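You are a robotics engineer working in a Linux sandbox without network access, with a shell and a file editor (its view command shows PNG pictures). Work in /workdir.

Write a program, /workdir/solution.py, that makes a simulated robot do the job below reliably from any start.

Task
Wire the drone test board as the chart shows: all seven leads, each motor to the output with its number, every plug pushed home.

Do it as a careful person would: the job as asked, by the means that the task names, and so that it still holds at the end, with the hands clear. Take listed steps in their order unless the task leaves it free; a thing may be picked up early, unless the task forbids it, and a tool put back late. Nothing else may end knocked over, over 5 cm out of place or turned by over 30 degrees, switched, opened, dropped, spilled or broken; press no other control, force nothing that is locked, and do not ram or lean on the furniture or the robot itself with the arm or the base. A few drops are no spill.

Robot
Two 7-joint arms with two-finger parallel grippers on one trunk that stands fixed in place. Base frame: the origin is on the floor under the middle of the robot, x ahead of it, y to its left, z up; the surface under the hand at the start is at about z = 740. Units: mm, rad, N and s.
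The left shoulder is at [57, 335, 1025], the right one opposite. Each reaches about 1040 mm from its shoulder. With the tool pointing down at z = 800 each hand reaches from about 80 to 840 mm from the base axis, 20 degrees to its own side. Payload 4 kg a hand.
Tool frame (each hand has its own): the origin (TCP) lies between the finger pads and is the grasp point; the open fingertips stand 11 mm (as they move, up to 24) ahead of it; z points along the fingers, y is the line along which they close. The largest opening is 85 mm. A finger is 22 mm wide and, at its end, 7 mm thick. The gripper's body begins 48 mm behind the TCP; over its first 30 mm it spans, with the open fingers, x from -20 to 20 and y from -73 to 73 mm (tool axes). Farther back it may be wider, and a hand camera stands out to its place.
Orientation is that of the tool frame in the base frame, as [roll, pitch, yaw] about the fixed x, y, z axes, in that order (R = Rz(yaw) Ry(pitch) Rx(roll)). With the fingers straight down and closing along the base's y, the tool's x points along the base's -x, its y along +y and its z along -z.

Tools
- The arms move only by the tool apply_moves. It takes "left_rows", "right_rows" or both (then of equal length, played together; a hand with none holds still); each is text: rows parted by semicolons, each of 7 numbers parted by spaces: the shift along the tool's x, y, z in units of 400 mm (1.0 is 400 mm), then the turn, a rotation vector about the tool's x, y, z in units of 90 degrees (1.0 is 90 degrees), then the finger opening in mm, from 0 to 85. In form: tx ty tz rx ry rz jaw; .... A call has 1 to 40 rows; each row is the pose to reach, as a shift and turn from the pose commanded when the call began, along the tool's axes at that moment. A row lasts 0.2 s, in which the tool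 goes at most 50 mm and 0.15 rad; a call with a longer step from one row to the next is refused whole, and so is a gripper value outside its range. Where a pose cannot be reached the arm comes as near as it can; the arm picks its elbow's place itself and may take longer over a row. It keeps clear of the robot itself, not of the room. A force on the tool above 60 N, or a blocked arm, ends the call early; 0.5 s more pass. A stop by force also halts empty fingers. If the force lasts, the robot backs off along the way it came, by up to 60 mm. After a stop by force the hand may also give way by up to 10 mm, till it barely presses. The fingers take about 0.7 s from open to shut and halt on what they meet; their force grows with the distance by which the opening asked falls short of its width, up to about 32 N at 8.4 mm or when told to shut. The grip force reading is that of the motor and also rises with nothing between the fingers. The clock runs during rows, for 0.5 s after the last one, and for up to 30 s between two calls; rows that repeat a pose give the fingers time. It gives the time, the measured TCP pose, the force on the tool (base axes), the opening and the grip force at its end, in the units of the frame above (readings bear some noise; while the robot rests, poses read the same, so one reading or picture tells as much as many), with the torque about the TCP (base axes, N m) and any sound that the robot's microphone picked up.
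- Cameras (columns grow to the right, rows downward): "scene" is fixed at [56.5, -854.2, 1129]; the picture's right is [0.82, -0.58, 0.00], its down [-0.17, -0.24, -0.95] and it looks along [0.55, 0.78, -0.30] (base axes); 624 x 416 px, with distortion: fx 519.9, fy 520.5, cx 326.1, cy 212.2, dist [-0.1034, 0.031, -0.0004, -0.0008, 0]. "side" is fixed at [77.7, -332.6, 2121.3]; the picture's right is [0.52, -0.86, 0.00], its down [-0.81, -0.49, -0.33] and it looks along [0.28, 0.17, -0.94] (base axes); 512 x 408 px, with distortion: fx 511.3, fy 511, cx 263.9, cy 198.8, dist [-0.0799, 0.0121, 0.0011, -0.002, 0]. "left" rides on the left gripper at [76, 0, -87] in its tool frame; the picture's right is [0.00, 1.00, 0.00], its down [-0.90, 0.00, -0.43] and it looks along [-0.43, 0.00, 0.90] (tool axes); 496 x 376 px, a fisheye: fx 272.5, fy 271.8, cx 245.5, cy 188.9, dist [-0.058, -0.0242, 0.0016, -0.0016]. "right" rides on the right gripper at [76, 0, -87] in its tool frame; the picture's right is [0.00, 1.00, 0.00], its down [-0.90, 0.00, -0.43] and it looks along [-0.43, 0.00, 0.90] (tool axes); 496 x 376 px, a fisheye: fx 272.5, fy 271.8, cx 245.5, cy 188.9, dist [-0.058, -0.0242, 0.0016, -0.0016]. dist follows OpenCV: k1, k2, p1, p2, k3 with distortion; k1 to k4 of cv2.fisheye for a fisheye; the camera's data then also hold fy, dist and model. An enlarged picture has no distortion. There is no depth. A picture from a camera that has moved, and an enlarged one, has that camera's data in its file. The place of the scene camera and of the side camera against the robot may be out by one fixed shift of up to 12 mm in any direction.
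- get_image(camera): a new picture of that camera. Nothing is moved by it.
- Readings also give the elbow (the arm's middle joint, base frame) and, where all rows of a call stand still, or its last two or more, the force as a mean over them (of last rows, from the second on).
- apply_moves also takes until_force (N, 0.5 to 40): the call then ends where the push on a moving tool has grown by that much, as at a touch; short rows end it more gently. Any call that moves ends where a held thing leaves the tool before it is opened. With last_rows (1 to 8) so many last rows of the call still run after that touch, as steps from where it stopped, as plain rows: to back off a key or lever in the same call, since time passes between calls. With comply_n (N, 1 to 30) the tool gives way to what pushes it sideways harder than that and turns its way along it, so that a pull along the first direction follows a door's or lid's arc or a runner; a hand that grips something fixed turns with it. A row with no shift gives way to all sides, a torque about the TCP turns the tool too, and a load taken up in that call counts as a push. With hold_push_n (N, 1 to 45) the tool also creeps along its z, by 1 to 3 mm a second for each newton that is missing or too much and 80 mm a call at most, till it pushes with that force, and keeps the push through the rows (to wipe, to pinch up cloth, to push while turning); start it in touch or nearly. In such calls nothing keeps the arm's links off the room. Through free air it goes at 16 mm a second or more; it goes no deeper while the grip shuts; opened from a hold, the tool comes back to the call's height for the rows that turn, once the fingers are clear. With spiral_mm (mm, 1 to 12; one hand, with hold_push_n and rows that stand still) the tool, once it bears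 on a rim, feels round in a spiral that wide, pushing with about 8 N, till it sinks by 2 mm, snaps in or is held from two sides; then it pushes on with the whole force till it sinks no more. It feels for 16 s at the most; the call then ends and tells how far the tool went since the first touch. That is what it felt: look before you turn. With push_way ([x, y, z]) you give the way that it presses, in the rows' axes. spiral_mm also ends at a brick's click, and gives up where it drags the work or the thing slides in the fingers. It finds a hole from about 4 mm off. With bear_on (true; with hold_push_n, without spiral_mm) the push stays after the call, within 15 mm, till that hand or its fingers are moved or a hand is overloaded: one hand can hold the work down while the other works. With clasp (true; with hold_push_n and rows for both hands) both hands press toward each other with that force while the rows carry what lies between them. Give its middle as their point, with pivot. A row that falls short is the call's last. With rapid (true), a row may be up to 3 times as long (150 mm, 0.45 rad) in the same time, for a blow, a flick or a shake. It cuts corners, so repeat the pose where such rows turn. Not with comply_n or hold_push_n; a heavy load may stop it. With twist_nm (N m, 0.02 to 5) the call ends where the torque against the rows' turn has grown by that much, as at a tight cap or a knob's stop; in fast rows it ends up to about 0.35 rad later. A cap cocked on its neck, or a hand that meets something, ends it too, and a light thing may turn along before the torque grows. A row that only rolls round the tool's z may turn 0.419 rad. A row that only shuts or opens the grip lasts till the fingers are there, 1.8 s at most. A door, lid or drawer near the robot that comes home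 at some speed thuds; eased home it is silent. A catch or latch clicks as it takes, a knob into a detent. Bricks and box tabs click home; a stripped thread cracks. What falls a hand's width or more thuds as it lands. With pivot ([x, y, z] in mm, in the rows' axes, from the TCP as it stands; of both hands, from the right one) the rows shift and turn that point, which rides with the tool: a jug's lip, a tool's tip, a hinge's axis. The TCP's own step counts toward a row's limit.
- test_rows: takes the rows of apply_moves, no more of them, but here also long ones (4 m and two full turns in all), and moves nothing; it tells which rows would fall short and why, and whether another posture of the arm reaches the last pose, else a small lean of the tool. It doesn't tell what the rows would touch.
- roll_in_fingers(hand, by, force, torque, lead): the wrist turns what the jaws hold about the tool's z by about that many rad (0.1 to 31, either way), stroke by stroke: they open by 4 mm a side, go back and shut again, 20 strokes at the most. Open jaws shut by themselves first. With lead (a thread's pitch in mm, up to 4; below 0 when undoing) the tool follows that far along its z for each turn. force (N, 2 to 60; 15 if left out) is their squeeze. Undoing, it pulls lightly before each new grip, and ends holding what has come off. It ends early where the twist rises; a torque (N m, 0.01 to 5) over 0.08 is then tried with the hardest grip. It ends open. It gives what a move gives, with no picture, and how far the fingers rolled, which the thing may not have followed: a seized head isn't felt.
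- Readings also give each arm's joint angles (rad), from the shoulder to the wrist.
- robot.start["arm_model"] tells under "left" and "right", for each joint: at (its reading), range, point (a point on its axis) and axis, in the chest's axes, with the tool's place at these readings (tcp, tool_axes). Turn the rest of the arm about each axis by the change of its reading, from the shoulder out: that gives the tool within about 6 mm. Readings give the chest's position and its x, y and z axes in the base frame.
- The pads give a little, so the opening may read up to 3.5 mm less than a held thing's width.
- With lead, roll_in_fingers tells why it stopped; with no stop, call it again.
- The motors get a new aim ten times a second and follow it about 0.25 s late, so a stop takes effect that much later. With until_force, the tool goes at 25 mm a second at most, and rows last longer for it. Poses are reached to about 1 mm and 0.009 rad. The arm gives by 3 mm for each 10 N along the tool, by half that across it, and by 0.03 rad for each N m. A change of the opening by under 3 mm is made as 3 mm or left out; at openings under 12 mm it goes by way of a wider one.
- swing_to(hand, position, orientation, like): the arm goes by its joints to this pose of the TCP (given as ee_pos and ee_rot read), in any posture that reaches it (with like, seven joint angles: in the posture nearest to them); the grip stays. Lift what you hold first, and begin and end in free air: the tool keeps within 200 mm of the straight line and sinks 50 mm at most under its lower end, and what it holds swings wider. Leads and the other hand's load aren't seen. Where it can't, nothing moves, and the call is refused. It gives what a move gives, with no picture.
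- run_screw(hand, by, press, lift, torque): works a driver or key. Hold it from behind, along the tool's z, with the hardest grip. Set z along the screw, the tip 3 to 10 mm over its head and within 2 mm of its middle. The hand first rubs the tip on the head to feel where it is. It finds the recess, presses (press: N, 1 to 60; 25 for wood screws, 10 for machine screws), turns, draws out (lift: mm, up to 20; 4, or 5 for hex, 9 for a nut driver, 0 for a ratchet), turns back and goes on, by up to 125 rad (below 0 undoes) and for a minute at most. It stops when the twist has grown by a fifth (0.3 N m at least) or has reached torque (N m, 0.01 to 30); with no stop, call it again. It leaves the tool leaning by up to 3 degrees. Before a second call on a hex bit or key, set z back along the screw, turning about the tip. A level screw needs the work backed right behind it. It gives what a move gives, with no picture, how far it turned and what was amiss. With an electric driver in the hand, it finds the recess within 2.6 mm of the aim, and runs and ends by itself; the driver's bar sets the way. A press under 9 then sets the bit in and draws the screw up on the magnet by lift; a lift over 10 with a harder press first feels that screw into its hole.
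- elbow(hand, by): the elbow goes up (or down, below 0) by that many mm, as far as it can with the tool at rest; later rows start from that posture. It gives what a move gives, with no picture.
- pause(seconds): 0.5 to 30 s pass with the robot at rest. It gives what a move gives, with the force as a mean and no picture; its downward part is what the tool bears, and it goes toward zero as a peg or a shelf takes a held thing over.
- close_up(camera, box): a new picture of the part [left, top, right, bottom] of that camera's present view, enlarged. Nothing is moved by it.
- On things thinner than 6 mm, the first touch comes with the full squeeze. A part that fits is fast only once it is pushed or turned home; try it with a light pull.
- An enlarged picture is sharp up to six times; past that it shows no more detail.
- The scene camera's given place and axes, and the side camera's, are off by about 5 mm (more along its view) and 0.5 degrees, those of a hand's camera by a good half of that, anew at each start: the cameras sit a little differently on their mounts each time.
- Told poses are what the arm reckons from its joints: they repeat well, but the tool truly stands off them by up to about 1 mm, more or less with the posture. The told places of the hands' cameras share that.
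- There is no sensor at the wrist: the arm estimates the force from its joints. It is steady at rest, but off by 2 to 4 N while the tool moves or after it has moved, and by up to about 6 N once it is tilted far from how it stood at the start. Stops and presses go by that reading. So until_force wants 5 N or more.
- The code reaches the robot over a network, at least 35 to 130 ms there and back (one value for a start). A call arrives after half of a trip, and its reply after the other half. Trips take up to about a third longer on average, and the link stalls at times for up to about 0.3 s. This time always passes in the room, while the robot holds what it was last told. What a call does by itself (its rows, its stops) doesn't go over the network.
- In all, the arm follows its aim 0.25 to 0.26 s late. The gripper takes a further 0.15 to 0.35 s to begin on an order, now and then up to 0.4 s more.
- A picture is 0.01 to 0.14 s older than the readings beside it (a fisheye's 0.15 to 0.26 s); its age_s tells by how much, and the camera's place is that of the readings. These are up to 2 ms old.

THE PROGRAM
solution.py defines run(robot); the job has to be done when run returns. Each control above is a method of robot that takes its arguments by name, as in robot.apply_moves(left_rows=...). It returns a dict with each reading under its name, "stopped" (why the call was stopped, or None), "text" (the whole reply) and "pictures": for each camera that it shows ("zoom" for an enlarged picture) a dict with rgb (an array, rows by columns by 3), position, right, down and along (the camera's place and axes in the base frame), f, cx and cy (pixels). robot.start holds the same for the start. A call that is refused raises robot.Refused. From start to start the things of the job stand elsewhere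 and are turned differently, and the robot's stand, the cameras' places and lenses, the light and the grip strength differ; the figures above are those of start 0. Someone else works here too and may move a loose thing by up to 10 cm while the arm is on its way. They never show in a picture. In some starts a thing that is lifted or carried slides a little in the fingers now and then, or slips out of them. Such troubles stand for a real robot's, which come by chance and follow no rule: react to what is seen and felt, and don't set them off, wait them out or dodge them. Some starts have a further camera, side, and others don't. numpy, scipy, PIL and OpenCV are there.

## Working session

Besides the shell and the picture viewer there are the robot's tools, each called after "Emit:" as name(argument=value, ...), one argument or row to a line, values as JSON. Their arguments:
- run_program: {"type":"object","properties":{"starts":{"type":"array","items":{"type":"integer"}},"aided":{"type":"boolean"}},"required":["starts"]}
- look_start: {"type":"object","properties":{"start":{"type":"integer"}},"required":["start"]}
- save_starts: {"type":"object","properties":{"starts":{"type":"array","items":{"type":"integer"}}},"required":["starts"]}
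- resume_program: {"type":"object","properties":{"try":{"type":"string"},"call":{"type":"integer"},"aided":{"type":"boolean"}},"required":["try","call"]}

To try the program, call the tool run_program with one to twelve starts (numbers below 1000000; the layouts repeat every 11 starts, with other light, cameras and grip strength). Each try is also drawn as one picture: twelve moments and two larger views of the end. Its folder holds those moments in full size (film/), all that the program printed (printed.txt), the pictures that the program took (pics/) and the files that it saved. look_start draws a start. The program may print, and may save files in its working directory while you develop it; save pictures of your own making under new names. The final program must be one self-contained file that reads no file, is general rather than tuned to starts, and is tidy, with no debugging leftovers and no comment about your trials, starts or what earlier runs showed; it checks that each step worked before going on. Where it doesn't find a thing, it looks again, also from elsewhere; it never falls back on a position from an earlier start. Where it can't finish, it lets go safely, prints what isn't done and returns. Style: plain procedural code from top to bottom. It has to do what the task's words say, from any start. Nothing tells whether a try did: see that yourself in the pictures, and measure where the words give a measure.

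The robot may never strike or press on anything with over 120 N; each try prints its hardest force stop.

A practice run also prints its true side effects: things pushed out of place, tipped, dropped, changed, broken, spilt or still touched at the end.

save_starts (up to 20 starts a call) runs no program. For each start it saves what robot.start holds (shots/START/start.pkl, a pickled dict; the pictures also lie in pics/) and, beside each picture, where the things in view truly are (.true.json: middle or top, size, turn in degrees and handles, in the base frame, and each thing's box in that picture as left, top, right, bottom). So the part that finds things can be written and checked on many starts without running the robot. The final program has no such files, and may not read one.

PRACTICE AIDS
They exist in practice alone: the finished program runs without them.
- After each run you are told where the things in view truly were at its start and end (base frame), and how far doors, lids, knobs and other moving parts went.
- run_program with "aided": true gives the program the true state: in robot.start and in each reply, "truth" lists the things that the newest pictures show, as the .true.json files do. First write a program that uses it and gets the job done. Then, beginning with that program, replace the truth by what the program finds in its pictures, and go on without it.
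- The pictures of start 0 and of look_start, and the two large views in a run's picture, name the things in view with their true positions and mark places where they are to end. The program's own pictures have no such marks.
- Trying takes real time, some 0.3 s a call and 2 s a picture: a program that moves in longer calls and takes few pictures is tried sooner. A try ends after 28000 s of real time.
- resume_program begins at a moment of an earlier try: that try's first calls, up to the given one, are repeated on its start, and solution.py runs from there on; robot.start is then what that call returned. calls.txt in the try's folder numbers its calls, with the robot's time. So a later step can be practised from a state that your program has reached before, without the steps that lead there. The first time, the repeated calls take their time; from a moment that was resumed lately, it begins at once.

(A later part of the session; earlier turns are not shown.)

Emit:
run_program(
  starts=[110,111,112,113,114,115,116,117,118,119,120],
  aided=false,
)

```text
start 110: the program ran to its end; ended at 6907 s after 3131 calls; force stops 0; side effects: none; picture: runs/036_start110/film.png
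truly, at the start (base frame, mm): red power lead middle [605.0, 208.0, 745.0]; yellow power plug middle [461.0, 210.0, 745.0], turned -92.0 degrees; yellow power plug middle [749.0, 210.0, 746.0], turned -89.0 degrees; red power lead middle [558.0, -275.0, 743.0]; yellow power plug middle [414.0, -281.0, 745.0], turned -88.0 degrees; yellow power plug middle [702.0, -269.0, 745.0], turned -88.0 degrees; red power lead middle [666.0, 209.0, 743.0]; yellow power plug middle [533.0, 262.0, 745.0], turned -111.0 degrees; yellow power plug middle [799.0, 154.0, 745.0], turned -112.0 degrees; red power lead middle [583.0, -324.0, 743.0]; yellow power plug middle [439.0, -327.0, 745.0], turned -89.0 degrees; yellow power plug middle [727.0, -322.0, 745.0], turned -89.0 degrees; black barrel lead middle [611.0, 283.0, 743.0]; black barrel plug middle [467.0, 290.0, 745.0], turned -92.0 degrees; black barrel plug middle [755.0, 277.0, 745.0], turned -92.0 degrees; blue network lead middle [625.0, -417.0, 744.0]
truly, at the end (base frame, mm): red power lead middle [574.0, 330.0, 752.0]; yellow power plug middle [444.0, 296.0, 751.0], turned 135.0 degrees; yellow power plug middle [712.0, 364.0, 747.0], turned 111.0 degrees; red power lead middle [573.0, -450.0, 751.0]; yellow power plug middle [706.0, -466.0, 747.0], turned 84.0 degrees; yellow power plug middle [437.0, -418.0, 751.0], turned -120.0 degrees; red power lead middle [596.0, -145.0, 863.0]; yellow power plug middle [615.0, -106.0, 789.0], turned 90.0 degrees; yellow power plug middle [551.0, -178.0, 789.0], turned 90.0 degrees; red power lead middle [654.0, 449.0, 749.0]; yellow power plug middle [684.0, 388.0, 752.0], turned 112.0 degrees; yellow power plug middle [567.0, 410.0, 746.0], turned -161.0 degrees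; black barrel lead middle [604.0, -47.0, 866.0]; black barrel plug middle [553.0, -50.0, 789.0], turned 90.0 degrees; black barrel plug middle [636.0, -50.0, 789.0], turned 90.0 degrees; blue network lead middle [626.0, -413.0, 744.0]
he hanging plug faces the wrong way
OUT 1 to MOTOR 1: the hanging plug faces the wrong way
the plug in MOTOR 3 has come out
the plug in OUT 3 has come out
the plug in MOTOR 3 has come out
the plug in MOTOR 3 has come out
OUT 3 to MOTOR 3: the hanging plug faces the wrong way
OUT 3 to MOTOR 3: the hanging plug faces the wrong way
OUT 3 to MOTOR 3: the hanging plug faces the wrong way
OUT 3 to MOTOR 3: the hanging plug faces the wrong way
OUT 3 to MOTOR 3: the hanging plug faces the wrong way
OUT 3 to MOTOR 3: the right hand ended 32 mm and 14 degrees short of its goal
OUT 3 to MOTOR 3: the right hand ended 32 mm and 11 degrees short of its goal
OUT 3 to MOTOR 3: the right wrist has turned over
OUT 3 to MOTOR 3: the fingers missed the lying plug
OUT 3 to MOTOR 3: the hanging plug faces the wrong way
OUT 3 to MOTOR 3: the right hand ended 32 mm and 13 degrees short of its goal
OUT 3 to MOTOR 3: the right wrist has turned over
OUT 3 to MOTOR 3: the right wrist has turned over
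OUT 3 to MOTOR 3: the right hand ended 37 mm and 14 degrees short of its goal
hub 12 V to computer 12 V: stopped in row 8 (left hand): the held thing left the tool
hub 12 V to computer 12 V: the hanging plug is not to be made out
OUT 4 to MOTOR 4: the right hand ended 35 mm and 14 degrees short of its goal
OUT 4 to MOTOR 4: the right wrist has turned over
OUT 4 to MOTOR 4: the right wrist has turned over
OUT 4 to MOTOR 4: the hanging plug faces the wrong way
OUT 4 to MOTOR 4: the hanging plug faces the wrong way
OUT 2 to MOTOR 2: the right hand ended 32 mm and 13 degrees short of its goal
OUT 2 to MOTOR 2: the right wrist has turned over
OUT 2 to MOTOR 2: the right wrist has turned over
OUT 2 to MOTOR 2: the right hand ended 35 mm and 13 degrees short of its goal
OUT 2 to MOTOR 2: the right wrist has turned over
OUT 2 to MOTOR 2: the right wrist has turned over
OUT 2 to MOTOR 2: the hanging plug faces the wrong way
OUT 2 to MOTOR 2: the right hand ended 38 mm and 13 degrees short of its goal
OUT 2 to MOTOR 2: the right wrist has turned over
OUT 2 to MOTOR 2: the right wrist has turned over
OUT 2 to MOTOR 2: the right hand ended 36 mm and 13 degrees short of its goal
OUT 2 to MOTOR 2: the right hand ended 44 mm and 11 degrees short of its goal
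OUT 2 to MOTOR 2: the right hand ended 35 mm and 14 degrees short of its goal
OUT 2 to MOTOR 2: the right hand ended 30 mm and 13 degrees short of its goal
Not done: OUT 1 to MOTOR 1, OUT 3 to MOTOR 3, OUT 2 to MOTOR 2, USB to CAMERA, LAN to SCANNER

start 111: the program ran to its end; ended at 1040 s after 653 calls; force stops 0; side effects: none; picture: runs/036_start111/film.png
truly, at the start (base frame, mm): red power lead middle [601.0, 167.0, 743.0]; yellow power plug middle [457.0, 182.0, 745.0], turned -96.0 degrees; yellow power plug middle [744.0, 153.0, 745.0], turned -96.0 degrees; red power lead middle [692.0, -321.0, 746.0]; yellow power plug middle [549.0, -303.0, 746.0], turned -98.0 degrees; yellow power plug middle [835.0, -332.0, 745.0], turned -92.0 degrees; red power lead middle [602.0, 245.0, 743.0]; yellow power plug middle [458.0, 252.0, 745.0], turned -93.0 degrees; yellow power plug middle [746.0, 238.0, 745.0], turned -93.0 degrees; red power lead middle [658.0, -321.0, 743.0]; yellow power plug middle [521.0, -364.0, 745.0], turned -78.0 degrees; yellow power plug middle [791.0, -265.0, 745.0], turned -67.0 degrees; black barrel lead middle [679.0, 307.0, 743.0]; black barrel plug middle [535.0, 317.0, 745.0], turned -94.0 degrees; black barrel plug middle [822.0, 298.0, 745.0], turned -94.0 degrees; blue network lead middle [587.0, -395.0, 744.0]
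truly, at the end (base frame, mm): red power lead middle [594.0, 41.0, 864.0]; yellow power plug middle [551.0, 78.0, 789.0], turned 90.0 degrees; yellow power plug middle [615.0, 6.0, 789.0], turned 90.0 degrees; red power lead middle [663.0, 47.0, 867.0]; yellow power plug middle [659.0, 6.0, 789.0], turned 90.0 degrees; yellow power plug middle [659.0, 78.0, 789.0], turned 90.0 degrees; red power lead middle [589.0, -139.0, 855.0]; yellow power plug middle [615.0, -106.0, 789.0], turned 90.0 degrees; yellow power plug middle [551.0, -178.0, 789.0], turned 90.0 degrees; red power lead middle [668.0, -141.0, 867.0]; yellow power plug middle [659.0, -178.0, 789.0], turned 90.0 degrees; yellow power plug middle [659.0, -106.0, 789.0], turned 90.0 degrees; black barrel lead middle [604.0, -52.0, 866.0]; black barrel plug middle [553.0, -50.0, 789.0], turned 90.0 degrees; black barrel plug middle [637.0, -50.0, 789.0], turned 90.0 degrees; blue network lead middle [580.0, 36.0, 865.0]
OUT 2 to MOTOR 2: stopped in row 5 (right hand): the held thing left the tool
OUT 2 to MOTOR 2: the left hand ended 8 mm and 1 degrees short of its goal
All seven leads are plugged in.

start 112: the program ran to its end; ended at 1052 s after 627 calls; force stops 0; side effects: none; picture: runs/036_start112/film.png
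truly, at the start (base frame, mm): red power lead middle [577.0, 186.0, 743.0]; yellow power plug middle [434.0, 168.0, 745.0], turned -83.0 degrees; yellow power plug middle [720.0, 204.0, 745.0], turned -83.0 degrees; red power lead middle [665.0, -270.0, 743.0]; yellow power plug middle [521.0, -272.0, 745.0], turned -89.0 degrees; yellow power plug middle [809.0, -269.0, 745.0], turned -89.0 degrees; red power lead middle [682.0, 261.0, 743.0]; yellow power plug middle [538.0, 253.0, 745.0], turned -87.0 degrees; yellow power plug middle [826.0, 268.0, 745.0], turned -87.0 degrees; red power lead middle [697.0, -349.0, 743.0]; yellow power plug middle [554.0, -368.0, 745.0], turned -83.0 degrees; yellow power plug middle [840.0, -331.0, 745.0], turned -83.0 degrees; black barrel lead middle [573.0, 342.0, 743.0]; black barrel plug middle [439.0, 392.0, 745.0], turned -108.0 degrees; black barrel plug middle [708.0, 293.0, 745.0], turned -107.0 degrees; blue network lead middle [594.0, -316.0, 744.0]
truly, at the end (base frame, mm): red power lead middle [594.0, 41.0, 863.0]; yellow power plug middle [551.0, 78.0, 789.0], turned 90.0 degrees; yellow power plug middle [615.0, 6.0, 789.0], turned 90.0 degrees; red power lead middle [671.0, -144.0, 866.0]; yellow power plug middle [659.0, -178.0, 789.0], turned 90.0 degrees; yellow power plug middle [659.0, -106.0, 789.0], turned 90.0 degrees; red power lead middle [588.0, -139.0, 855.0]; yellow power plug middle [615.0, -106.0, 789.0], turned 90.0 degrees; yellow power plug middle [551.0, -178.0, 789.0], turned 90.0 degrees; red power lead middle [662.0, 47.0, 867.0]; yellow power plug middle [659.0, 6.0, 789.0], turned 90.0 degrees; yellow power plug middle [659.0, 78.0, 789.0], turned 90.0 degrees; black barrel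 lead middle [604.0, -52.0, 866.0]; black barrel plug middle [553.0, -50.0, 789.0], turned 90.0 degrees; black barrel plug middle [637.0, -50.0, 789.0], turned 91.0 degrees; blue network lead middle [581.0, 36.0, 865.0]
All seven leads are plugged in.

start 113: the program ran to its end; ended at 1103 s after 647 calls; force stops 0; side effects: none; picture: runs/036_start113/film.png
truly, at the start (base frame, mm): red power lead middle [655.0, 216.0, 743.0]; yellow power plug middle [516.0, 180.0, 745.0], turned -75.0 degrees; yellow power plug middle [795.0, 253.0, 745.0], turned -75.0 degrees; red power lead middle [578.0, -279.0, 743.0]; yellow power plug middle [435.0, -296.0, 745.0], turned -83.0 degrees; yellow power plug middle [721.0, -262.0, 745.0], turned -83.0 degrees; red power lead middle [666.0, 286.0, 744.0]; yellow power plug middle [526.0, 252.0, 746.0], turned -74.0 degrees; yellow power plug middle [807.0, 315.0, 745.0], turned -78.0 degrees; red power lead middle [548.0, -342.0, 743.0]; yellow power plug middle [404.0, -356.0, 745.0], turned -84.0 degrees; yellow power plug middle [691.0, -329.0, 745.0], turned -84.0 degrees; black barrel lead middle [569.0, 219.0, 743.0]; black barrel plug middle [425.0, 220.0, 745.0], turned -91.0 degrees; black barrel plug middle [712.0, 214.0, 746.0], turned -95.0 degrees; blue network lead middle [680.0, -397.0, 744.0]
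truly, at the end (base frame, mm): red power lead middle [672.0, -139.0, 865.0]; yellow power plug middle [659.0, -106.0, 789.0], turned 90.0 degrees; yellow power plug middle [659.0, -178.0, 789.0], turned 90.0 degrees; red power lead middle [588.0, -138.0, 865.0]; yellow power plug middle [551.0, -178.0, 789.0], turned 90.0 degrees; yellow power plug middle [615.0, -106.0, 789.0], turned 90.0 degrees; red power lead middle [591.0, 39.0, 865.0]; yellow power plug middle [551.0, 78.0, 789.0], turned 90.0 degrees; yellow power plug middle [616.0, 6.0, 789.0], turned 90.0 degrees; red power lead middle [681.0, 43.0, 859.0]; yellow power plug middle [659.0, 6.0, 789.0], turned 90.0 degrees; yellow power plug middle [659.0, 78.0, 789.0], turned 90.0 degrees; black barrel lead middle [606.0, -52.0, 866.0]; black barrel plug middle [553.0, -50.0, 789.0], turned 90.0 degrees; black barrel plug middle [638.0, -50.0, 789.0], turned 90.0 degrees; blue network lead middle [581.0, 34.0, 866.0]
OUT 3 to MOTOR 3: stopped in row 5 (right hand): the held thing left the tool
All seven leads are plugged in.

start 114: the program ran to its end; ended at 1159 s after 678 calls; force stops 0; side effects: none; picture: runs/036_start114/film.png
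truly, at the start (base frame, mm): red power lead middle [548.0, 176.0, 743.0]; yellow power plug middle [404.0, 186.0, 745.0], turned -94.0 degrees; yellow power plug middle [691.0, 166.0, 745.0], turned -94.0 degrees; red power lead middle [646.0, -308.0, 743.0]; yellow power plug middle [507.0, -269.0, 745.0], turned -106.0 degrees; yellow power plug middle [785.0, -347.0, 745.0], turned -106.0 degrees; red power lead middle [567.0, 238.0, 743.0]; yellow power plug middle [423.0, 230.0, 745.0], turned -87.0 degrees; yellow power plug middle [711.0, 245.0, 745.0], turned -87.0 degrees; red power lead middle [554.0, -345.0, 743.0]; yellow power plug middle [410.0, -345.0, 745.0], turned -90.0 degrees; yellow power plug middle [698.0, -345.0, 745.0], turned -90.0 degrees; black barrel lead middle [567.0, 288.0, 743.0]; black barrel plug middle [423.0, 286.0, 745.0], turned -89.0 degrees; black barrel plug middle [711.0, 291.0, 745.0], turned -89.0 degrees; blue network lead middle [674.0, -434.0, 744.0]
truly, at the end (base frame, mm): red power lead middle [589.0, -143.0, 856.0]; yellow power plug middle [615.0, -106.0, 789.0], turned 90.0 degrees; yellow power plug middle [551.0, -178.0, 789.0], turned 90.0 degrees; red power lead middle [580.0, 40.0, 862.0]; yellow power plug middle [615.0, 6.0, 789.0], turned 90.0 degrees; yellow power plug middle [551.0, 78.0, 789.0], turned 90.0 degrees; red power lead middle [690.0, 56.0, 835.0]; yellow power plug middle [659.0, 78.0, 789.0], turned 90.0 degrees; yellow power plug middle [659.0, 6.0, 789.0], turned 90.0 degrees; red power lead middle [667.0, -141.0, 867.0]; yellow power plug middle [659.0, -178.0, 789.0], turned 90.0 degrees; yellow power plug middle [659.0, -106.0, 789.0], turned 90.0 degrees; black barrel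 lead middle [604.0, -53.0, 866.0]; black barrel plug middle [553.0, -50.0, 789.0], turned 89.0 degrees; black barrel plug middle [637.0, -50.0, 789.0], turned 90.0 degrees; blue network lead middle [582.0, 34.0, 865.0]
OUT 3 to MOTOR 3: the plug has slid in the fingers
All seven leads are plugged in.

start 115: the program ran to its end; ended at 1028 s after 622 calls; force stops 0; side effects: none; picture: runs/036_start115/film.png
truly, at the start (base frame, mm): red power lead middle [575.0, 180.0, 743.0]; yellow power plug middle [431.0, 174.0, 745.0], turned -88.0 degrees; yellow power plug middle [718.0, 186.0, 745.0], turned -88.0 degrees; red power lead middle [630.0, -283.0, 743.0]; yellow power plug middle [488.0, -307.0, 745.0], turned -80.0 degrees; yellow power plug middle [772.0, -258.0, 745.0], turned -80.0 degrees; red power lead middle [647.0, 275.0, 743.0]; yellow power plug middle [503.0, 270.0, 745.0], turned -88.0 degrees; yellow power plug middle [791.0, 281.0, 745.0], turned -88.0 degrees; red power lead middle [678.0, -371.0, 743.0]; yellow power plug middle [534.0, -376.0, 745.0], turned -88.0 degrees; yellow power plug middle [822.0, -366.0, 745.0], turned -88.0 degrees; black barrel lead middle [552.0, 289.0, 743.0]; black barrel plug middle [408.0, 280.0, 745.0], turned -86.0 degrees; black barrel plug middle [695.0, 299.0, 745.0], turned -86.0 degrees; blue network lead middle [690.0, -422.0, 744.0]
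truly, at the end (base frame, mm): red power lead middle [594.0, 40.0, 864.0]; yellow power plug middle [551.0, 78.0, 789.0], turned 90.0 degrees; yellow power plug middle [615.0, 6.0, 789.0], turned 90.0 degrees; red power lead middle [588.0, -138.0, 865.0]; yellow power plug middle [551.0, -178.0, 789.0], turned 90.0 degrees; yellow power plug middle [615.0, -106.0, 789.0], turned 90.0 degrees; red power lead middle [673.0, 44.0, 865.0]; yellow power plug middle [659.0, 78.0, 789.0], turned 90.0 degrees; yellow power plug middle [659.0, 6.0, 789.0], turned 90.0 degrees; red power lead middle [667.0, -140.0, 867.0]; yellow power plug middle [659.0, -178.0, 789.0], turned 90.0 degrees; yellow power plug middle [659.0, -106.0, 789.0], turned 90.0 degrees; black barrel lead middle [604.0, -49.0, 866.0]; black barrel plug middle [553.0, -50.0, 789.0], turned 90.0 degrees; black barrel plug middle [637.0, -50.0, 789.0], turned 90.0 degrees; blue network lead middle [579.0, 38.0, 865.0]
All seven leads are plugged in.

start 116: the program ran to its end; ended at 1826 s after 992 calls; force stops 0; side effects: none; picture: runs/036_start116/film.png
truly, at the start (base frame, mm): red power lead middle [645.0, 238.0, 743.0]; yellow power plug middle [505.0, 204.0, 745.0], turned -73.0 degrees; yellow power plug middle [788.0, 257.0, 745.0], turned -86.0 degrees; red power lead middle [557.0, -303.0, 743.0]; yellow power plug middle [413.0, -304.0, 745.0], turned -90.0 degrees; yellow power plug middle [701.0, -302.0, 745.0], turned -90.0 degrees; red power lead middle [576.0, 240.0, 746.0]; yellow power plug middle [433.0, 253.0, 745.0], turned -90.0 degrees; yellow power plug middle [715.0, 205.0, 746.0], turned -109.0 degrees; red power lead middle [675.0,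 -354.0, 743.0]; yellow power plug middle [531.0, -340.0, 745.0], turned -95.0 degrees; yellow power plug middle [818.0, -367.0, 745.0], turned -95.0 degrees; black barrel lead middle [657.0, 305.0, 743.0]; black barrel plug middle [517.0, 273.0, 745.0], turned -77.0 degrees; black barrel plug middle [797.0, 338.0, 745.0], turned -77.0 degrees; blue network lead middle [680.0, -420.0, 744.0]
truly, at the end (base frame, mm): red power lead middle [589.0, -138.0, 851.0]; yellow power plug middle [615.0, -106.0, 789.0], turned 90.0 degrees; yellow power plug middle [551.0, -178.0, 789.0], turned 90.0 degrees; red power lead middle [691.0, 38.0, 840.0]; yellow power plug middle [659.0, 6.0, 789.0], turned 90.0 degrees; yellow power plug middle [659.0, 78.0, 789.0], turned 90.0 degrees; red power lead middle [670.0, -143.0, 865.0]; yellow power plug middle [659.0, -106.0, 789.0], turned 90.0 degrees; yellow power plug middle [659.0, -178.0, 789.0], turned 90.0 degrees; red power lead middle [570.0, 41.0, 860.0]; yellow power plug middle [615.0, 6.0, 789.0], turned 90.0 degrees; yellow power plug middle [550.0, 78.0, 789.0], turned 90.0 degrees; black barrel lead middle [604.0, -51.0, 866.0]; black barrel plug middle [553.0, -50.0, 789.0], turned 91.0 degrees; black barrel plug middle [637.0, -50.0, 789.0], turned 90.0 degrees; blue network lead middle [582.0, 33.0, 865.0]
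OUT 3 to MOTOR 3: stopped in row 6 (left hand): the held thing left the tool
USB to CAMERA: the plug did not snap into USB
USB to CAMERA: stopped in row 13 (right hand): the held thing left the tool
USB to CAMERA: the hanging plug is not to be made out
USB to CAMERA: stopped in row 6 (right hand): the held thing left the tool
USB to CAMERA: the hanging plug is not to be made out
USB to CAMERA: the hanging plug is not to be made out
USB to CAMERA: the hanging plug is not to be made out
USB to CAMERA: stopped in row 6 (right hand): the held thing left the tool
All seven leads are plugged in.

start 117: the program ran to its end; ended at 1057 s after 630 calls; force stops 0; side effects: none; picture: runs/036_start117/film.png
truly, at the start (base frame, mm): red power lead middle [632.0, 177.0, 743.0]; yellow power plug middle [488.0, 174.0, 745.0], turned -84.0 degrees; yellow power plug middle [775.0, 163.0, 745.0], turned -98.0 degrees; red power lead middle [659.0, -321.0, 743.0]; yellow power plug middle [521.0, -281.0, 745.0], turned -103.0 degrees; yellow power plug middle [798.0, -360.0, 745.0], turned -102.0 degrees; red power lead middle [597.0, 213.0, 743.0]; yellow power plug middle [453.0, 215.0, 745.0], turned -91.0 degrees; yellow power plug middle [741.0, 210.0, 745.0], turned -91.0 degrees; red power lead middle [646.0, -339.0, 746.0]; yellow power plug middle [510.0, -383.0, 745.0], turned -78.0 degrees; yellow power plug middle [770.0, -268.0, 746.0], turned -53.0 degrees; black barrel lead middle [666.0, 318.0, 743.0]; black barrel plug middle [526.0, 287.0, 745.0], turned -75.0 degrees; black barrel plug middle [807.0, 348.0, 745.0], turned -78.0 degrees; blue network lead middle [629.0, -439.0, 744.0]
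truly, at the end (base frame, mm): red power lead middle [593.0, 39.0, 864.0]; yellow power plug middle [551.0, 78.0, 789.0], turned 90.0 degrees; yellow power plug middle [615.0, 6.0, 789.0], turned 90.0 degrees; red power lead middle [667.0, -137.0, 866.0]; yellow power plug middle [659.0, -178.0, 789.0], turned 90.0 degrees; yellow power plug middle [659.0, -106.0, 789.0], turned 90.0 degrees; red power lead middle [592.0, -139.0, 856.0]; yellow power plug middle [615.0, -106.0, 789.0], turned 90.0 degrees; yellow power plug middle [551.0, -178.0, 789.0], turned 90.0 degrees; red power lead middle [663.0, 46.0, 867.0]; yellow power plug middle [659.0, 6.0, 789.0], turned 90.0 degrees; yellow power plug middle [659.0, 78.0, 789.0], turned 90.0 degrees; black barrel lead middle [604.0, -53.0, 866.0]; black barrel plug middle [553.0, -50.0, 789.0], turned 90.0 degrees; black barrel plug middle [637.0, -50.0, 789.0], turned 90.0 degrees; blue network lead middle [581.0, 37.0, 865.0]
OUT 1 to MOTOR 1: the left hand ended 8 mm and 1 degrees short of its goal
All seven leads are plugged in.

start 118: the program ran to its end; ended at 1004 s after 622 calls; force stops 0; side effects: none; picture: runs/036_start118/film.png
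truly, at the start (base frame, mm): red power lead middle [668.0, 195.0, 745.0]; yellow power plug middle [525.0, 203.0, 746.0], turned -99.0 degrees; yellow power plug middle [812.0, 198.0, 745.0], turned -89.0 degrees; red power lead middle [593.0, -276.0, 744.0]; yellow power plug middle [451.0, -254.0, 745.0], turned -99.0 degrees; yellow power plug middle [736.0, -294.0, 748.0], turned -97.0 degrees; red power lead middle [593.0, 201.0, 743.0]; yellow power plug middle [457.0, 156.0, 745.0], turned -78.0 degrees; yellow power plug middle [727.0, 255.0, 745.0], turned -70.0 degrees; red power lead middle [671.0, -299.0, 743.0]; yellow power plug middle [528.0, -290.0, 745.0], turned -88.0 degrees; yellow power plug middle [812.0, -329.0, 745.0], turned -105.0 degrees; black barrel lead middle [650.0, 347.0, 743.0]; black barrel plug middle [511.0, 383.0, 745.0], turned -106.0 degrees; black barrel plug middle [788.0, 305.0, 745.0], turned -111.0 degrees; blue network lead middle [636.0, -388.0, 744.0]
truly, at the end (base frame, mm): red power lead middle [675.0, 46.0, 864.0]; yellow power plug middle [659.0, 78.0, 789.0], turned 90.0 degrees; yellow power plug middle [659.0, 6.0, 789.0], turned 90.0 degrees; red power lead middle [565.0, 41.0, 849.0]; yellow power plug middle [615.0, 6.0, 789.0], turned 90.0 degrees; yellow power plug middle [551.0, 78.0, 789.0], turned 90.0 degrees; red power lead middle [668.0, -145.0, 866.0]; yellow power plug middle [659.0, -106.0, 789.0], turned 90.0 degrees; yellow power plug middle [659.0, -178.0, 789.0], turned 90.0 degrees; red power lead middle [586.0, -137.0, 865.0]; yellow power plug middle [551.0, -178.0, 789.0], turned 90.0 degrees; yellow power plug middle [615.0, -106.0, 789.0], turned 90.0 degrees; black barrel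 lead middle [603.0, -52.0, 866.0]; black barrel plug middle [553.0, -50.0, 789.0], turned 89.0 degrees; black barrel plug middle [637.0, -50.0, 789.0], turned 90.0 degrees; blue network lead middle [583.0, 33.0, 865.0]
All seven leads are plugged in.

start 119: the program ran to its end; ended at 1427 s after 794 calls; force stops 0; side effects: none; picture: runs/036_start119/film.png
truly, at the start (base frame, mm): red power lead middle [564.0, 193.0, 743.0]; yellow power plug middle [420.0, 203.0, 745.0], turned -94.0 degrees; yellow power plug middle [708.0, 183.0, 745.0], turned -94.0 degrees; red power lead middle [643.0, -325.0, 743.0]; yellow power plug middle [500.0, -309.0, 745.0], turned -97.0 degrees; yellow power plug middle [787.0, -342.0, 745.0], turned -96.0 degrees; red power lead middle [634.0, 213.0, 743.0]; yellow power plug middle [490.0, 218.0, 745.0], turned -92.0 degrees; yellow power plug middle [778.0, 208.0, 745.0], turned -92.0 degrees; red power lead middle [580.0, -350.0, 743.0]; yellow power plug middle [436.0, -348.0, 745.0], turned -91.0 degrees; yellow power plug middle [724.0, -353.0, 745.0], turned -91.0 degrees; black barrel lead middle [697.0, 292.0, 743.0]; black barrel plug middle [553.0, 293.0, 745.0], turned -90.0 degrees; black barrel plug middle [840.0, 291.0, 745.0], turned -90.0 degrees; blue network lead middle [647.0, -426.0, 744.0]
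truly, at the end (base frame, mm): red power lead middle [594.0, 40.0, 864.0]; yellow power plug middle [551.0, 78.0, 789.0], turned 90.0 degrees; yellow power plug middle [615.0, 6.0, 789.0], turned 90.0 degrees; red power lead middle [663.0, 47.0, 867.0]; yellow power plug middle [659.0, 6.0, 789.0], turned 90.0 degrees; yellow power plug middle [659.0, 78.0, 789.0], turned 90.0 degrees; red power lead middle [588.0, -139.0, 858.0]; yellow power plug middle [615.0, -106.0, 789.0], turned 90.0 degrees; yellow power plug middle [551.0, -178.0, 789.0], turned 90.0 degrees; red power lead middle [667.0, -140.0, 867.0]; yellow power plug middle [659.0, -178.0, 789.0], turned 90.0 degrees; yellow power plug middle [659.0, -106.0, 789.0], turned 90.0 degrees; black barrel lead middle [614.0, -77.0, 816.0]; black barrel plug middle [553.0, -50.0, 789.0], turned 90.0 degrees; black barrel plug middle [638.0, -50.0, 790.0], turned -90.0 degrees; blue network lead middle [579.0, 38.0, 865.0]
hub 12 V to computer 12 V: stopped in row 20 (right hand): the arm was blocked
USB to CAMERA: something keeps the plug 3 mm off CAMERA
USB to CAMERA: something keeps the plug 3 mm off CAMERA
LAN to SCANNER: stopped in row 9 (right hand): the held thing left the tool
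All seven leads are plugged in.

start 120: the program ran to its end; ended at 1372 s after 805 calls; force stops 0; side effects: none; picture: runs/036_start120/film.png
truly, at the start (base frame, mm): red power lead middle [558.0, 186.0, 743.0]; yellow power plug middle [415.0, 165.0, 745.0], turned -82.0 degrees; yellow power plug middle [701.0, 206.0, 745.0], turned -82.0 degrees; red power lead middle [571.0, -273.0, 743.0]; yellow power plug middle [428.0, -263.0, 745.0], turned -94.0 degrees; yellow power plug middle [715.0, -284.0, 745.0], turned -94.0 degrees; red power lead middle [625.0, 241.0, 743.0]; yellow power plug middle [481.0, 246.0, 745.0], turned -92.0 degrees; yellow power plug middle [769.0, 235.0, 745.0], turned -92.0 degrees; red power lead middle [630.0, -328.0, 745.0]; yellow power plug middle [493.0, -371.0, 745.0], turned -71.0 degrees; yellow power plug middle [770.0, -293.0, 745.0], turned -78.0 degrees; black barrel lead middle [582.0, 291.0, 743.0]; black barrel plug middle [438.0, 289.0, 745.0], turned -89.0 degrees; black barrel plug middle [726.0, 293.0, 745.0], turned -89.0 degrees; blue network lead middle [629.0, -333.0, 744.0]
truly, at the end (base frame, mm): red power lead middle [684.0, -137.0, 856.0]; yellow power plug middle [659.0, -106.0, 789.0], turned 90.0 degrees; yellow power plug middle [659.0, -178.0, 789.0], turned 90.0 degrees; red power lead middle [576.0, 42.0, 864.0]; yellow power plug middle [615.0, 6.0, 789.0], turned 90.0 degrees; yellow power plug middle [551.0, 78.0, 789.0], turned 90.0 degrees; red power lead middle [674.0, 44.0, 864.0]; yellow power plug middle [659.0, 78.0, 789.0], turned 90.0 degrees; yellow power plug middle [659.0, 6.0, 789.0], turned 90.0 degrees; red power lead middle [590.0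, -139.0, 865.0]; yellow power plug middle [552.0, -178.0, 789.0], turned 90.0 degrees; yellow power plug middle [616.0, -106.0, 789.0], turned 90.0 degrees; black barrel lead middle [604.0, -51.0, 866.0]; black barrel plug middle [553.0, -50.0, 789.0], turned 90.0 degrees; black barrel plug middle [637.0, -50.0, 789.0], turned 90.0 degrees; blue network lead middle [583.0, 33.0, 865.0]
OUT 1 to MOTOR 1: stopped in row 6 (right hand): the held thing left the tool
OUT 1 to MOTOR 1: stopped in row 15 (left hand): the held thing left the tool
OUT 1 to MOTOR 1: the right hand ended 9 mm and 2 degrees short of its goal
OUT 1 to MOTOR 1: the plug did not snap into MOTOR 1
All seven leads are plugged in.
```

```bash
cd /workdir; grep -v "^  " runs/036_start110/log.txt | cut -c1-230 | head -90
```

```text
t=29.9 c=8 sight share=0.86
t=34.3 c=10 sight share=0.86
t=37.5 c=12 sight share=0.92
t=43.9 c=15 sight share=0.83
t=48.3 c=17 sight share=0.86
t=51.5 c=19 sight share=0.91
t=54.9 c=20 board board=[605.5 -50.2 776.5   0.    0.   -0. ] left=[ 0.2  0.3  6.2  0.1 -0.3  0. ] right=[ 1.2  1.2 -0.7 -0.1  0.1  0.2]
n001 t=56.4 c=22 survey None found=[(0.26, 749.0, 208.0), (0.22, 797.0, 153.0), (0.2, 532.0, 263.0)]
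n002 t=56.4 c=23 survey None found=[(0.49, 440.0, -326.0), (0.32, 726.0, -322.0), (0.29, 701.0, -270.0)]
n003 t=61.6 c=26 lying red at [ 441.5 -326.7  745.8] axis [-1.   -0.01  0.01] yaw 1 merits=[1.01 1.02 0.99 0.25 0.27 0.48] edge=False band=-0.94
t=61.6 c=26 room crowded=0.0 shift=(0, 0)
n004 t=85.8 c=36 hanging red at [439.4   3.5 817.3] axis [ 0.    0.42 -0.91] yaw -103 swing=0.0 score=0.58
n005 t=91.7 c=39 wide None merit=0.25 place=[445.53  25.87 836.34]
n006 t=91.7 c=40 second red at [445.5  22.8 833. ] axis [ 0.    0.02 -1.  ] yaw -91 share=0.86
t=91.7 c=40 pose away=-1.36 ahead=-0.91 aside=-0.09
n007 t=96.5 c=43 closer red at [445.5  23.2 833.3] axis [ 0.    0.01 -1.  ] yaw -91 share=0.86
n008 t=100.1 c=46 held red at [445.4  23.3 833.3] axis [-0.    0.02 -1.  ] yaw -91 share=0.9 moved=[ 0.1 -0.2  0.1  0.3  0.1  0. ] grip=[-0.1 -0.2  0.1  0.3  0.2  0. ]
n009 t=117.7 c=54 hanging red at [439.4 -12.4 897.3] axis [ 0.18 -0.74 -0.64] yaw -256 swing=0.0 score=0.61
n010 t=123.3 c=57 wide None merit=0.22 place=[444.15 -31.39 913.84]
n011 t=123.3 c=58 second red at [444.6 -32.9 915.2] axis [ 0.02 -0.09 -1.  ] yaw -264 share=0.79
t=123.3 c=58 pose away=-5.93 ahead=-5.26 aside=0.54
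n012 t=128.4 c=61 closer red at [444.9 -33.1 915.2] axis [ 0.02 -0.09 -1.  ] yaw -264 share=0.84
n013 t=132.0 c=64 held red at [445.6 -34.9 916.5] axis [ 0.02 -0.09 -1.  ] yaw -264 share=0.79 moved=[-0.  -0.2 -1.7  0.1  0.   0.1] grip=[-1.1 -0.2 -2.2  0.1 -0.2  0.1]
n014 t=145.0 c=69 held red at [510.   88.5 993.8] axis [ 0.    0.01 -1.  ] yaw -0 share=0.93 moved=[ 0.1  0.2  0.2 -0.6  0.   0.1] grip=[-0.  -0.1  0.3 -0.3  0.2  0.1]
n015 t=147.1 c=71 held red at [509.9 -87.8 991.3] axis [-0. -0. -1.] yaw 0 share=0.83 moved=[ 0.1  0.   4.2 -0.1  0.1  0. ] grip=[-1.  -0.1  2.   0.  -0.1  0.1]
n016 t=153.4 c=75 held red at [ 659.2 -106.1  811.8] axis [-0.01 -0.   -1.  ] yaw -0 share=0.86 moved=[-0.1 -0.   0.8  0.2 -0.   0. ] grip=[-0.1 -0.1  1.1 -0.1  0.2  0.1]
n017 t=153.4 c=75 socket OUT 1 share=0.97 off=[ 0.23  0.49 -0.  ]
t=155.6 c=76 above tip=[ 0.68 -0.64  1.75]
t=156.6 c=77 push tip=[-0.59 -0.8  -1.13] force=[-4.7  2.4  9.3] tilt=[ 0.15  0.25 -0.25]
t=170.4 c=78 spiral tip=[-0.45 -0.15 -3.88] force=[-0.4 -0.7  0. ]
t=171.4 c=79 push tip=[-0.59 -0.09 -3.94] force=[-2.5  2.1  6.6] tilt=[0.23 4.03 0.11]
t=172.4 c=80 push tip=[-0.59 -0.16 -4.03] force=[-4.   2.  10.3] tilt=[ 0.18  3.12 -0.04]
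t=173.4 c=81 push tip=[-0.62 -0.42 -4.38] force=[-4.1  2.7 15.3] tilt=[-0.    2.54 -0.05]
t=174.4 c=82 push tip=[-0.57 -0.44 -5.17] force=[-5.3  3.2 20. ] tilt=[0.19 1.51 0.07]
t=175.4 c=83 push tip=[-0.73 -0.18 -5.76] force=[-2.7  2.1 24.2] tilt=[0.1  0.88 0.01]
t=176.5 c=84 push tip=[-0.58 -0.34 -9.94] force=[-3.   1.6 24.3] tilt=[0.29 0.94 0.02]
t=177.6 c=85 eased tip=[-0.6  -0.24 -9.87] force=[-0.8 -0.3  0.4] grip=33.7
t=183.8 c=88 seated OUT 1 
n018 t=187.6 c=91 held red at [ 658.8 -178.1  811. ] axis [-0.  0. -1.] yaw 0 share=0.85 moved=[ 0.1  0.  -0.  -0.   0.   0. ] grip=[-0.9 -0.1  2.  -0.  -0.1  0.1]
n019 t=187.6 c=91 socket MOTOR 1 share=0.93 off=[ 0.04  0.09 -0.56]
t=189.7 c=92 above tip=[-0.43  0.06  1.41]
t=190.7 c=93 push tip=[-0.15  0.08 -1.52] force=[-2.6 -1.9  9.7] tilt=[-0.09 -0.24 -0.  ]
t=207.5 c=94 spiral tip=[-0.21 -0.09 -3.63] force=[-3.2 -4.1  7.4]
t=208.6 c=95 push tip=[-0.15 -0.08 -3.76] force=[-3.6 -2.7 12.7] tilt=[1.63 2.13 0.02]
t=209.6 c=96 push tip=[-0.15 -0.02 -4.23] force=[-3.5 -2.  19. ] tilt=[ 0.87  1.37 -0.37]
t=210.6 c=97 push tip=[-0.33  0.08 -8.6 ] force=[-4.7 -2.  19.5] tilt=[ 0.16  0.97 -0.03]
t=211.6 c=98 eased tip=[-0.43  0.17 -8.54] force=[-4.4 -3.4  8.2] grip=33.4
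t=217.1 c=101 seated MOTOR 1 
n020 t=218.5 c=103 survey None found=[(0.42, 748.0, 208.0), (0.42, 533.0, 263.0), (0.34, 798.0, 153.0)]
n021 t=218.5 c=104 survey None found=[(0.33, 701.0, -270.0), (0.28, 415.0, -280.0), (0.15, 705.0, -63.0)]
n022 t=223.1 c=107 lying red at [535.2 262.2 744.3] axis [-0.93  0.37  0.03] yaw -22 merits=[0.98 0.94 0.97 0.32 0.33 0.45] edge=False band=-0.94
t=223.1 c=107 room crowded=0.02 shift=(-4, -4)
n023 t=247.3 c=117 hanging red at [441.4  -5.4 817.3] axis [ 0.18 -0.74 -0.64] yaw -256 swing=0.0 score=0.63
n024 t=253.4 c=120 wide None merit=0.31 place=[445.27 -21.35 832.25]
n025 t=253.4 c=121 second red at [444.9 -21.6 831.9] axis [-0.01 -0.02 -1.  ] yaw -270 share=0.86
t=253.4 c=121 pose away=-0.22 ahead=-0.87 aside=-0.31
n026 t=258.3 c=124 closer red at [444.9 -21.7 831.8] axis [-0.   -0.01 -1.  ] yaw -270 share=0.89
n027 t=261.9 c=127 held red at [445.9 -23.2 832.4] axis [ 0.   -0.01 -1.  ] yaw -270 share=0.87 moved=[-0.1 -0.2 -1.5  0.3 -0.   0.1] grip=[ 0.1 -0.2 -1.3  0.3  0.2  0.1]
t=265.6 c=128 TROUBLE stopped in row 15 (left hand): the held thing left the tool; the commanded pose is now the measured one grip={'left': 'flat', 'right': 'good'} stuck=0
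n028 t=287.3 c=138 hanging red at [446.7  43.5 923.8] axis [ 0.  0. -1.] yaw -104 swing=0.0 score=0.45
n029 t=292.9 c=141 wide None merit=0.17 place=[445.46  38.58 919.79]
n030 t=292.9 c=142 second red at [445.4  36.9 917.2] axis [ 0.02  0.1  -1.  ] yaw -97 share=0.82
t=292.9 c=142 pose away=-6.75 ahead=-5.61 aside=-0.59
n031 t=297.9 c=145 closer red at [445.6  37.3 917.1] axis [ 0.02  0.09 -1.  ] yaw -97 share=0.85
n032 t=301.5 c=148 held red at [445.8  37.  916. ] axis [ 0.03  0.09 -1.  ] yaw -97 share=0.82 moved=[ 0.2 -0.2  1.4  0.1  0.1 -0. ] grip=[ 0.4 -0.2  1.7  0.1  0.  -0. ]
n033 t=313.6 c=153 held red at [509.2  88.4 992.8] axis [-0.   -0.01 -1.  ] yaw -0 share=0.91 moved=[ 0.2  0.  -0.1  0.   0.1 -0. ] grip=[ 0.6 -0.2  1.6  0.2  0.1 -0. ]
n034 t=316.5 c=155 held red at [510.  -87.8 992.6] axis [-0.01 -0.01 -1.  ] yaw 0 share=0.79 moved=[-0.1  0.1  1.7 -0.1 -0.1  0. ] grip=[-0.  -0.1  0.5  0.2  0.2  0.1]
n035 t=322.4 c=159 held red at [659.4   5.9 810.7] axis [-0. -0. -1.] yaw -0 share=0.45 moved=[-0.1 -0.1  0.8 -0.4 -0.  -0. ] grip=[-0.1 -0.2  1.3 -0.2  0.2  0.1]
n036 t=322.4 c=159 socket OUT 3 share=0.92 off=[0.31 0.02 0.09]
t=324.3 c=160 above tip=[0.24 0.11 2.57]
t=325.3 c=161 push tip=[0.14 0.21 2.51] force=[-4.5 -3.3 14.2] tilt=[-0.27  0.27 -0.13]
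t=342.3 c=162 spiral tip=[-4.24  0.18 -1.96] force=[ 1.  -0.3  1. ]
t=343.3 c=163 push tip=[-4.26  0.25 -1.99] force=[-3.3 -3.   8. ] tilt=[0.65 0.73 0.4 ]
t=344.3 c=164 push tip=[-4.21  0.19 -2.03] force=[-4.1 -2.7 12.6] tilt=[0.41 0.56 0.36]
t=345.4 c=165 push tip=[-4.06 -0.23 -2.49] force=[-3.9 -2.7 17.2] tilt=[-0.02  0.22  0.14]
t=346.4 c=166 push tip=[-3.97  0.08 -2.84] force=[-3.7 -2.4 21.6] tilt=[-0.12  0.56  0.08]
t=347.5 c=167 push tip=[-3.53 -0.04 -7.25] force=[-0.6 -0.3 21.5] tilt=[-0.27  0.96  0.05]
t=348.5 c=168 eased tip=[-3.62  0.   -7.3 ] force=[-0.8 -0.1  0.7] grip=33.9
t=351.7 c=169 TROUBLE something keeps the plug 2 mm off OUT 3 grip={'left': 'good', 'right': 'good'} stuck=0
n037 t=362.9 c=173 held red at [508.4  87.8 992.8] axis [-0.  0. -1.] yaw 0 share=0.9 moved=[ 0.2  0.   0.  -0.1  0.1 -0. ] grip=[ 0.8 -0.1  1.6  0.1  0.2 -0.1]
n038 t=362.9 c=174 held red at [509.7 -87.9 991.6] axis [-0. -0. -1.] yaw 0 share=0.61 moved=[-0.1 -0.   0.2  0.2 -0.1  0. ] grip=[-0.2 -0.2  1.6  0.   0.1  0.1]
n039 t=368.9 c=178 held red at [659.6   6.5 810.9] axis [ 0.  0. -1.] yaw -0 share=0.57 moved=[-0.1  0.   0.1 -0.  -0.  -0. ] grip=[-0.3 -0.2  1.7 -0.   0.1  0.1]
n040 t=368.9 c=178 socket OUT 3 share=0.98 off=[ 0.12  0.19 -0.5 ]
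t=370.9 c=179 above tip=[-0.65 -0.3   2.7 ]
t=371.9 c=180 push tip=[-0.64 -0.11  2.64] force=[-6.4 -4.9 15.4] tilt=[-0.01  0.14  0.18]
t=388.8 c=181 spiral tip=[-2.55 -0.4  -1.83] force=[1.1 9.2 6.7]
t=389.8 c=182 push tip=[-2.45 -0.5  -2.1 ] force=[-1.4  5.7 12.7] tilt=[-4.36  1.97 -1.  ]
t=390.8 c=183 push tip=[-2.44 -0.42 -3.15] force=[-3.3  2.9 18.3] tilt=[-2.9   1.25 -0.65]
t=391.8 c=184 push tip=[-2.28 -0.48 -7.37] force=[-3.3  3.4 19.1] tilt=[-1.56  0.43 -0.23]
t=392.8 c=185 eased tip=[-2.24 -0.51 -7.36] force=[0.  8.9 8.4] grip=33.7
```

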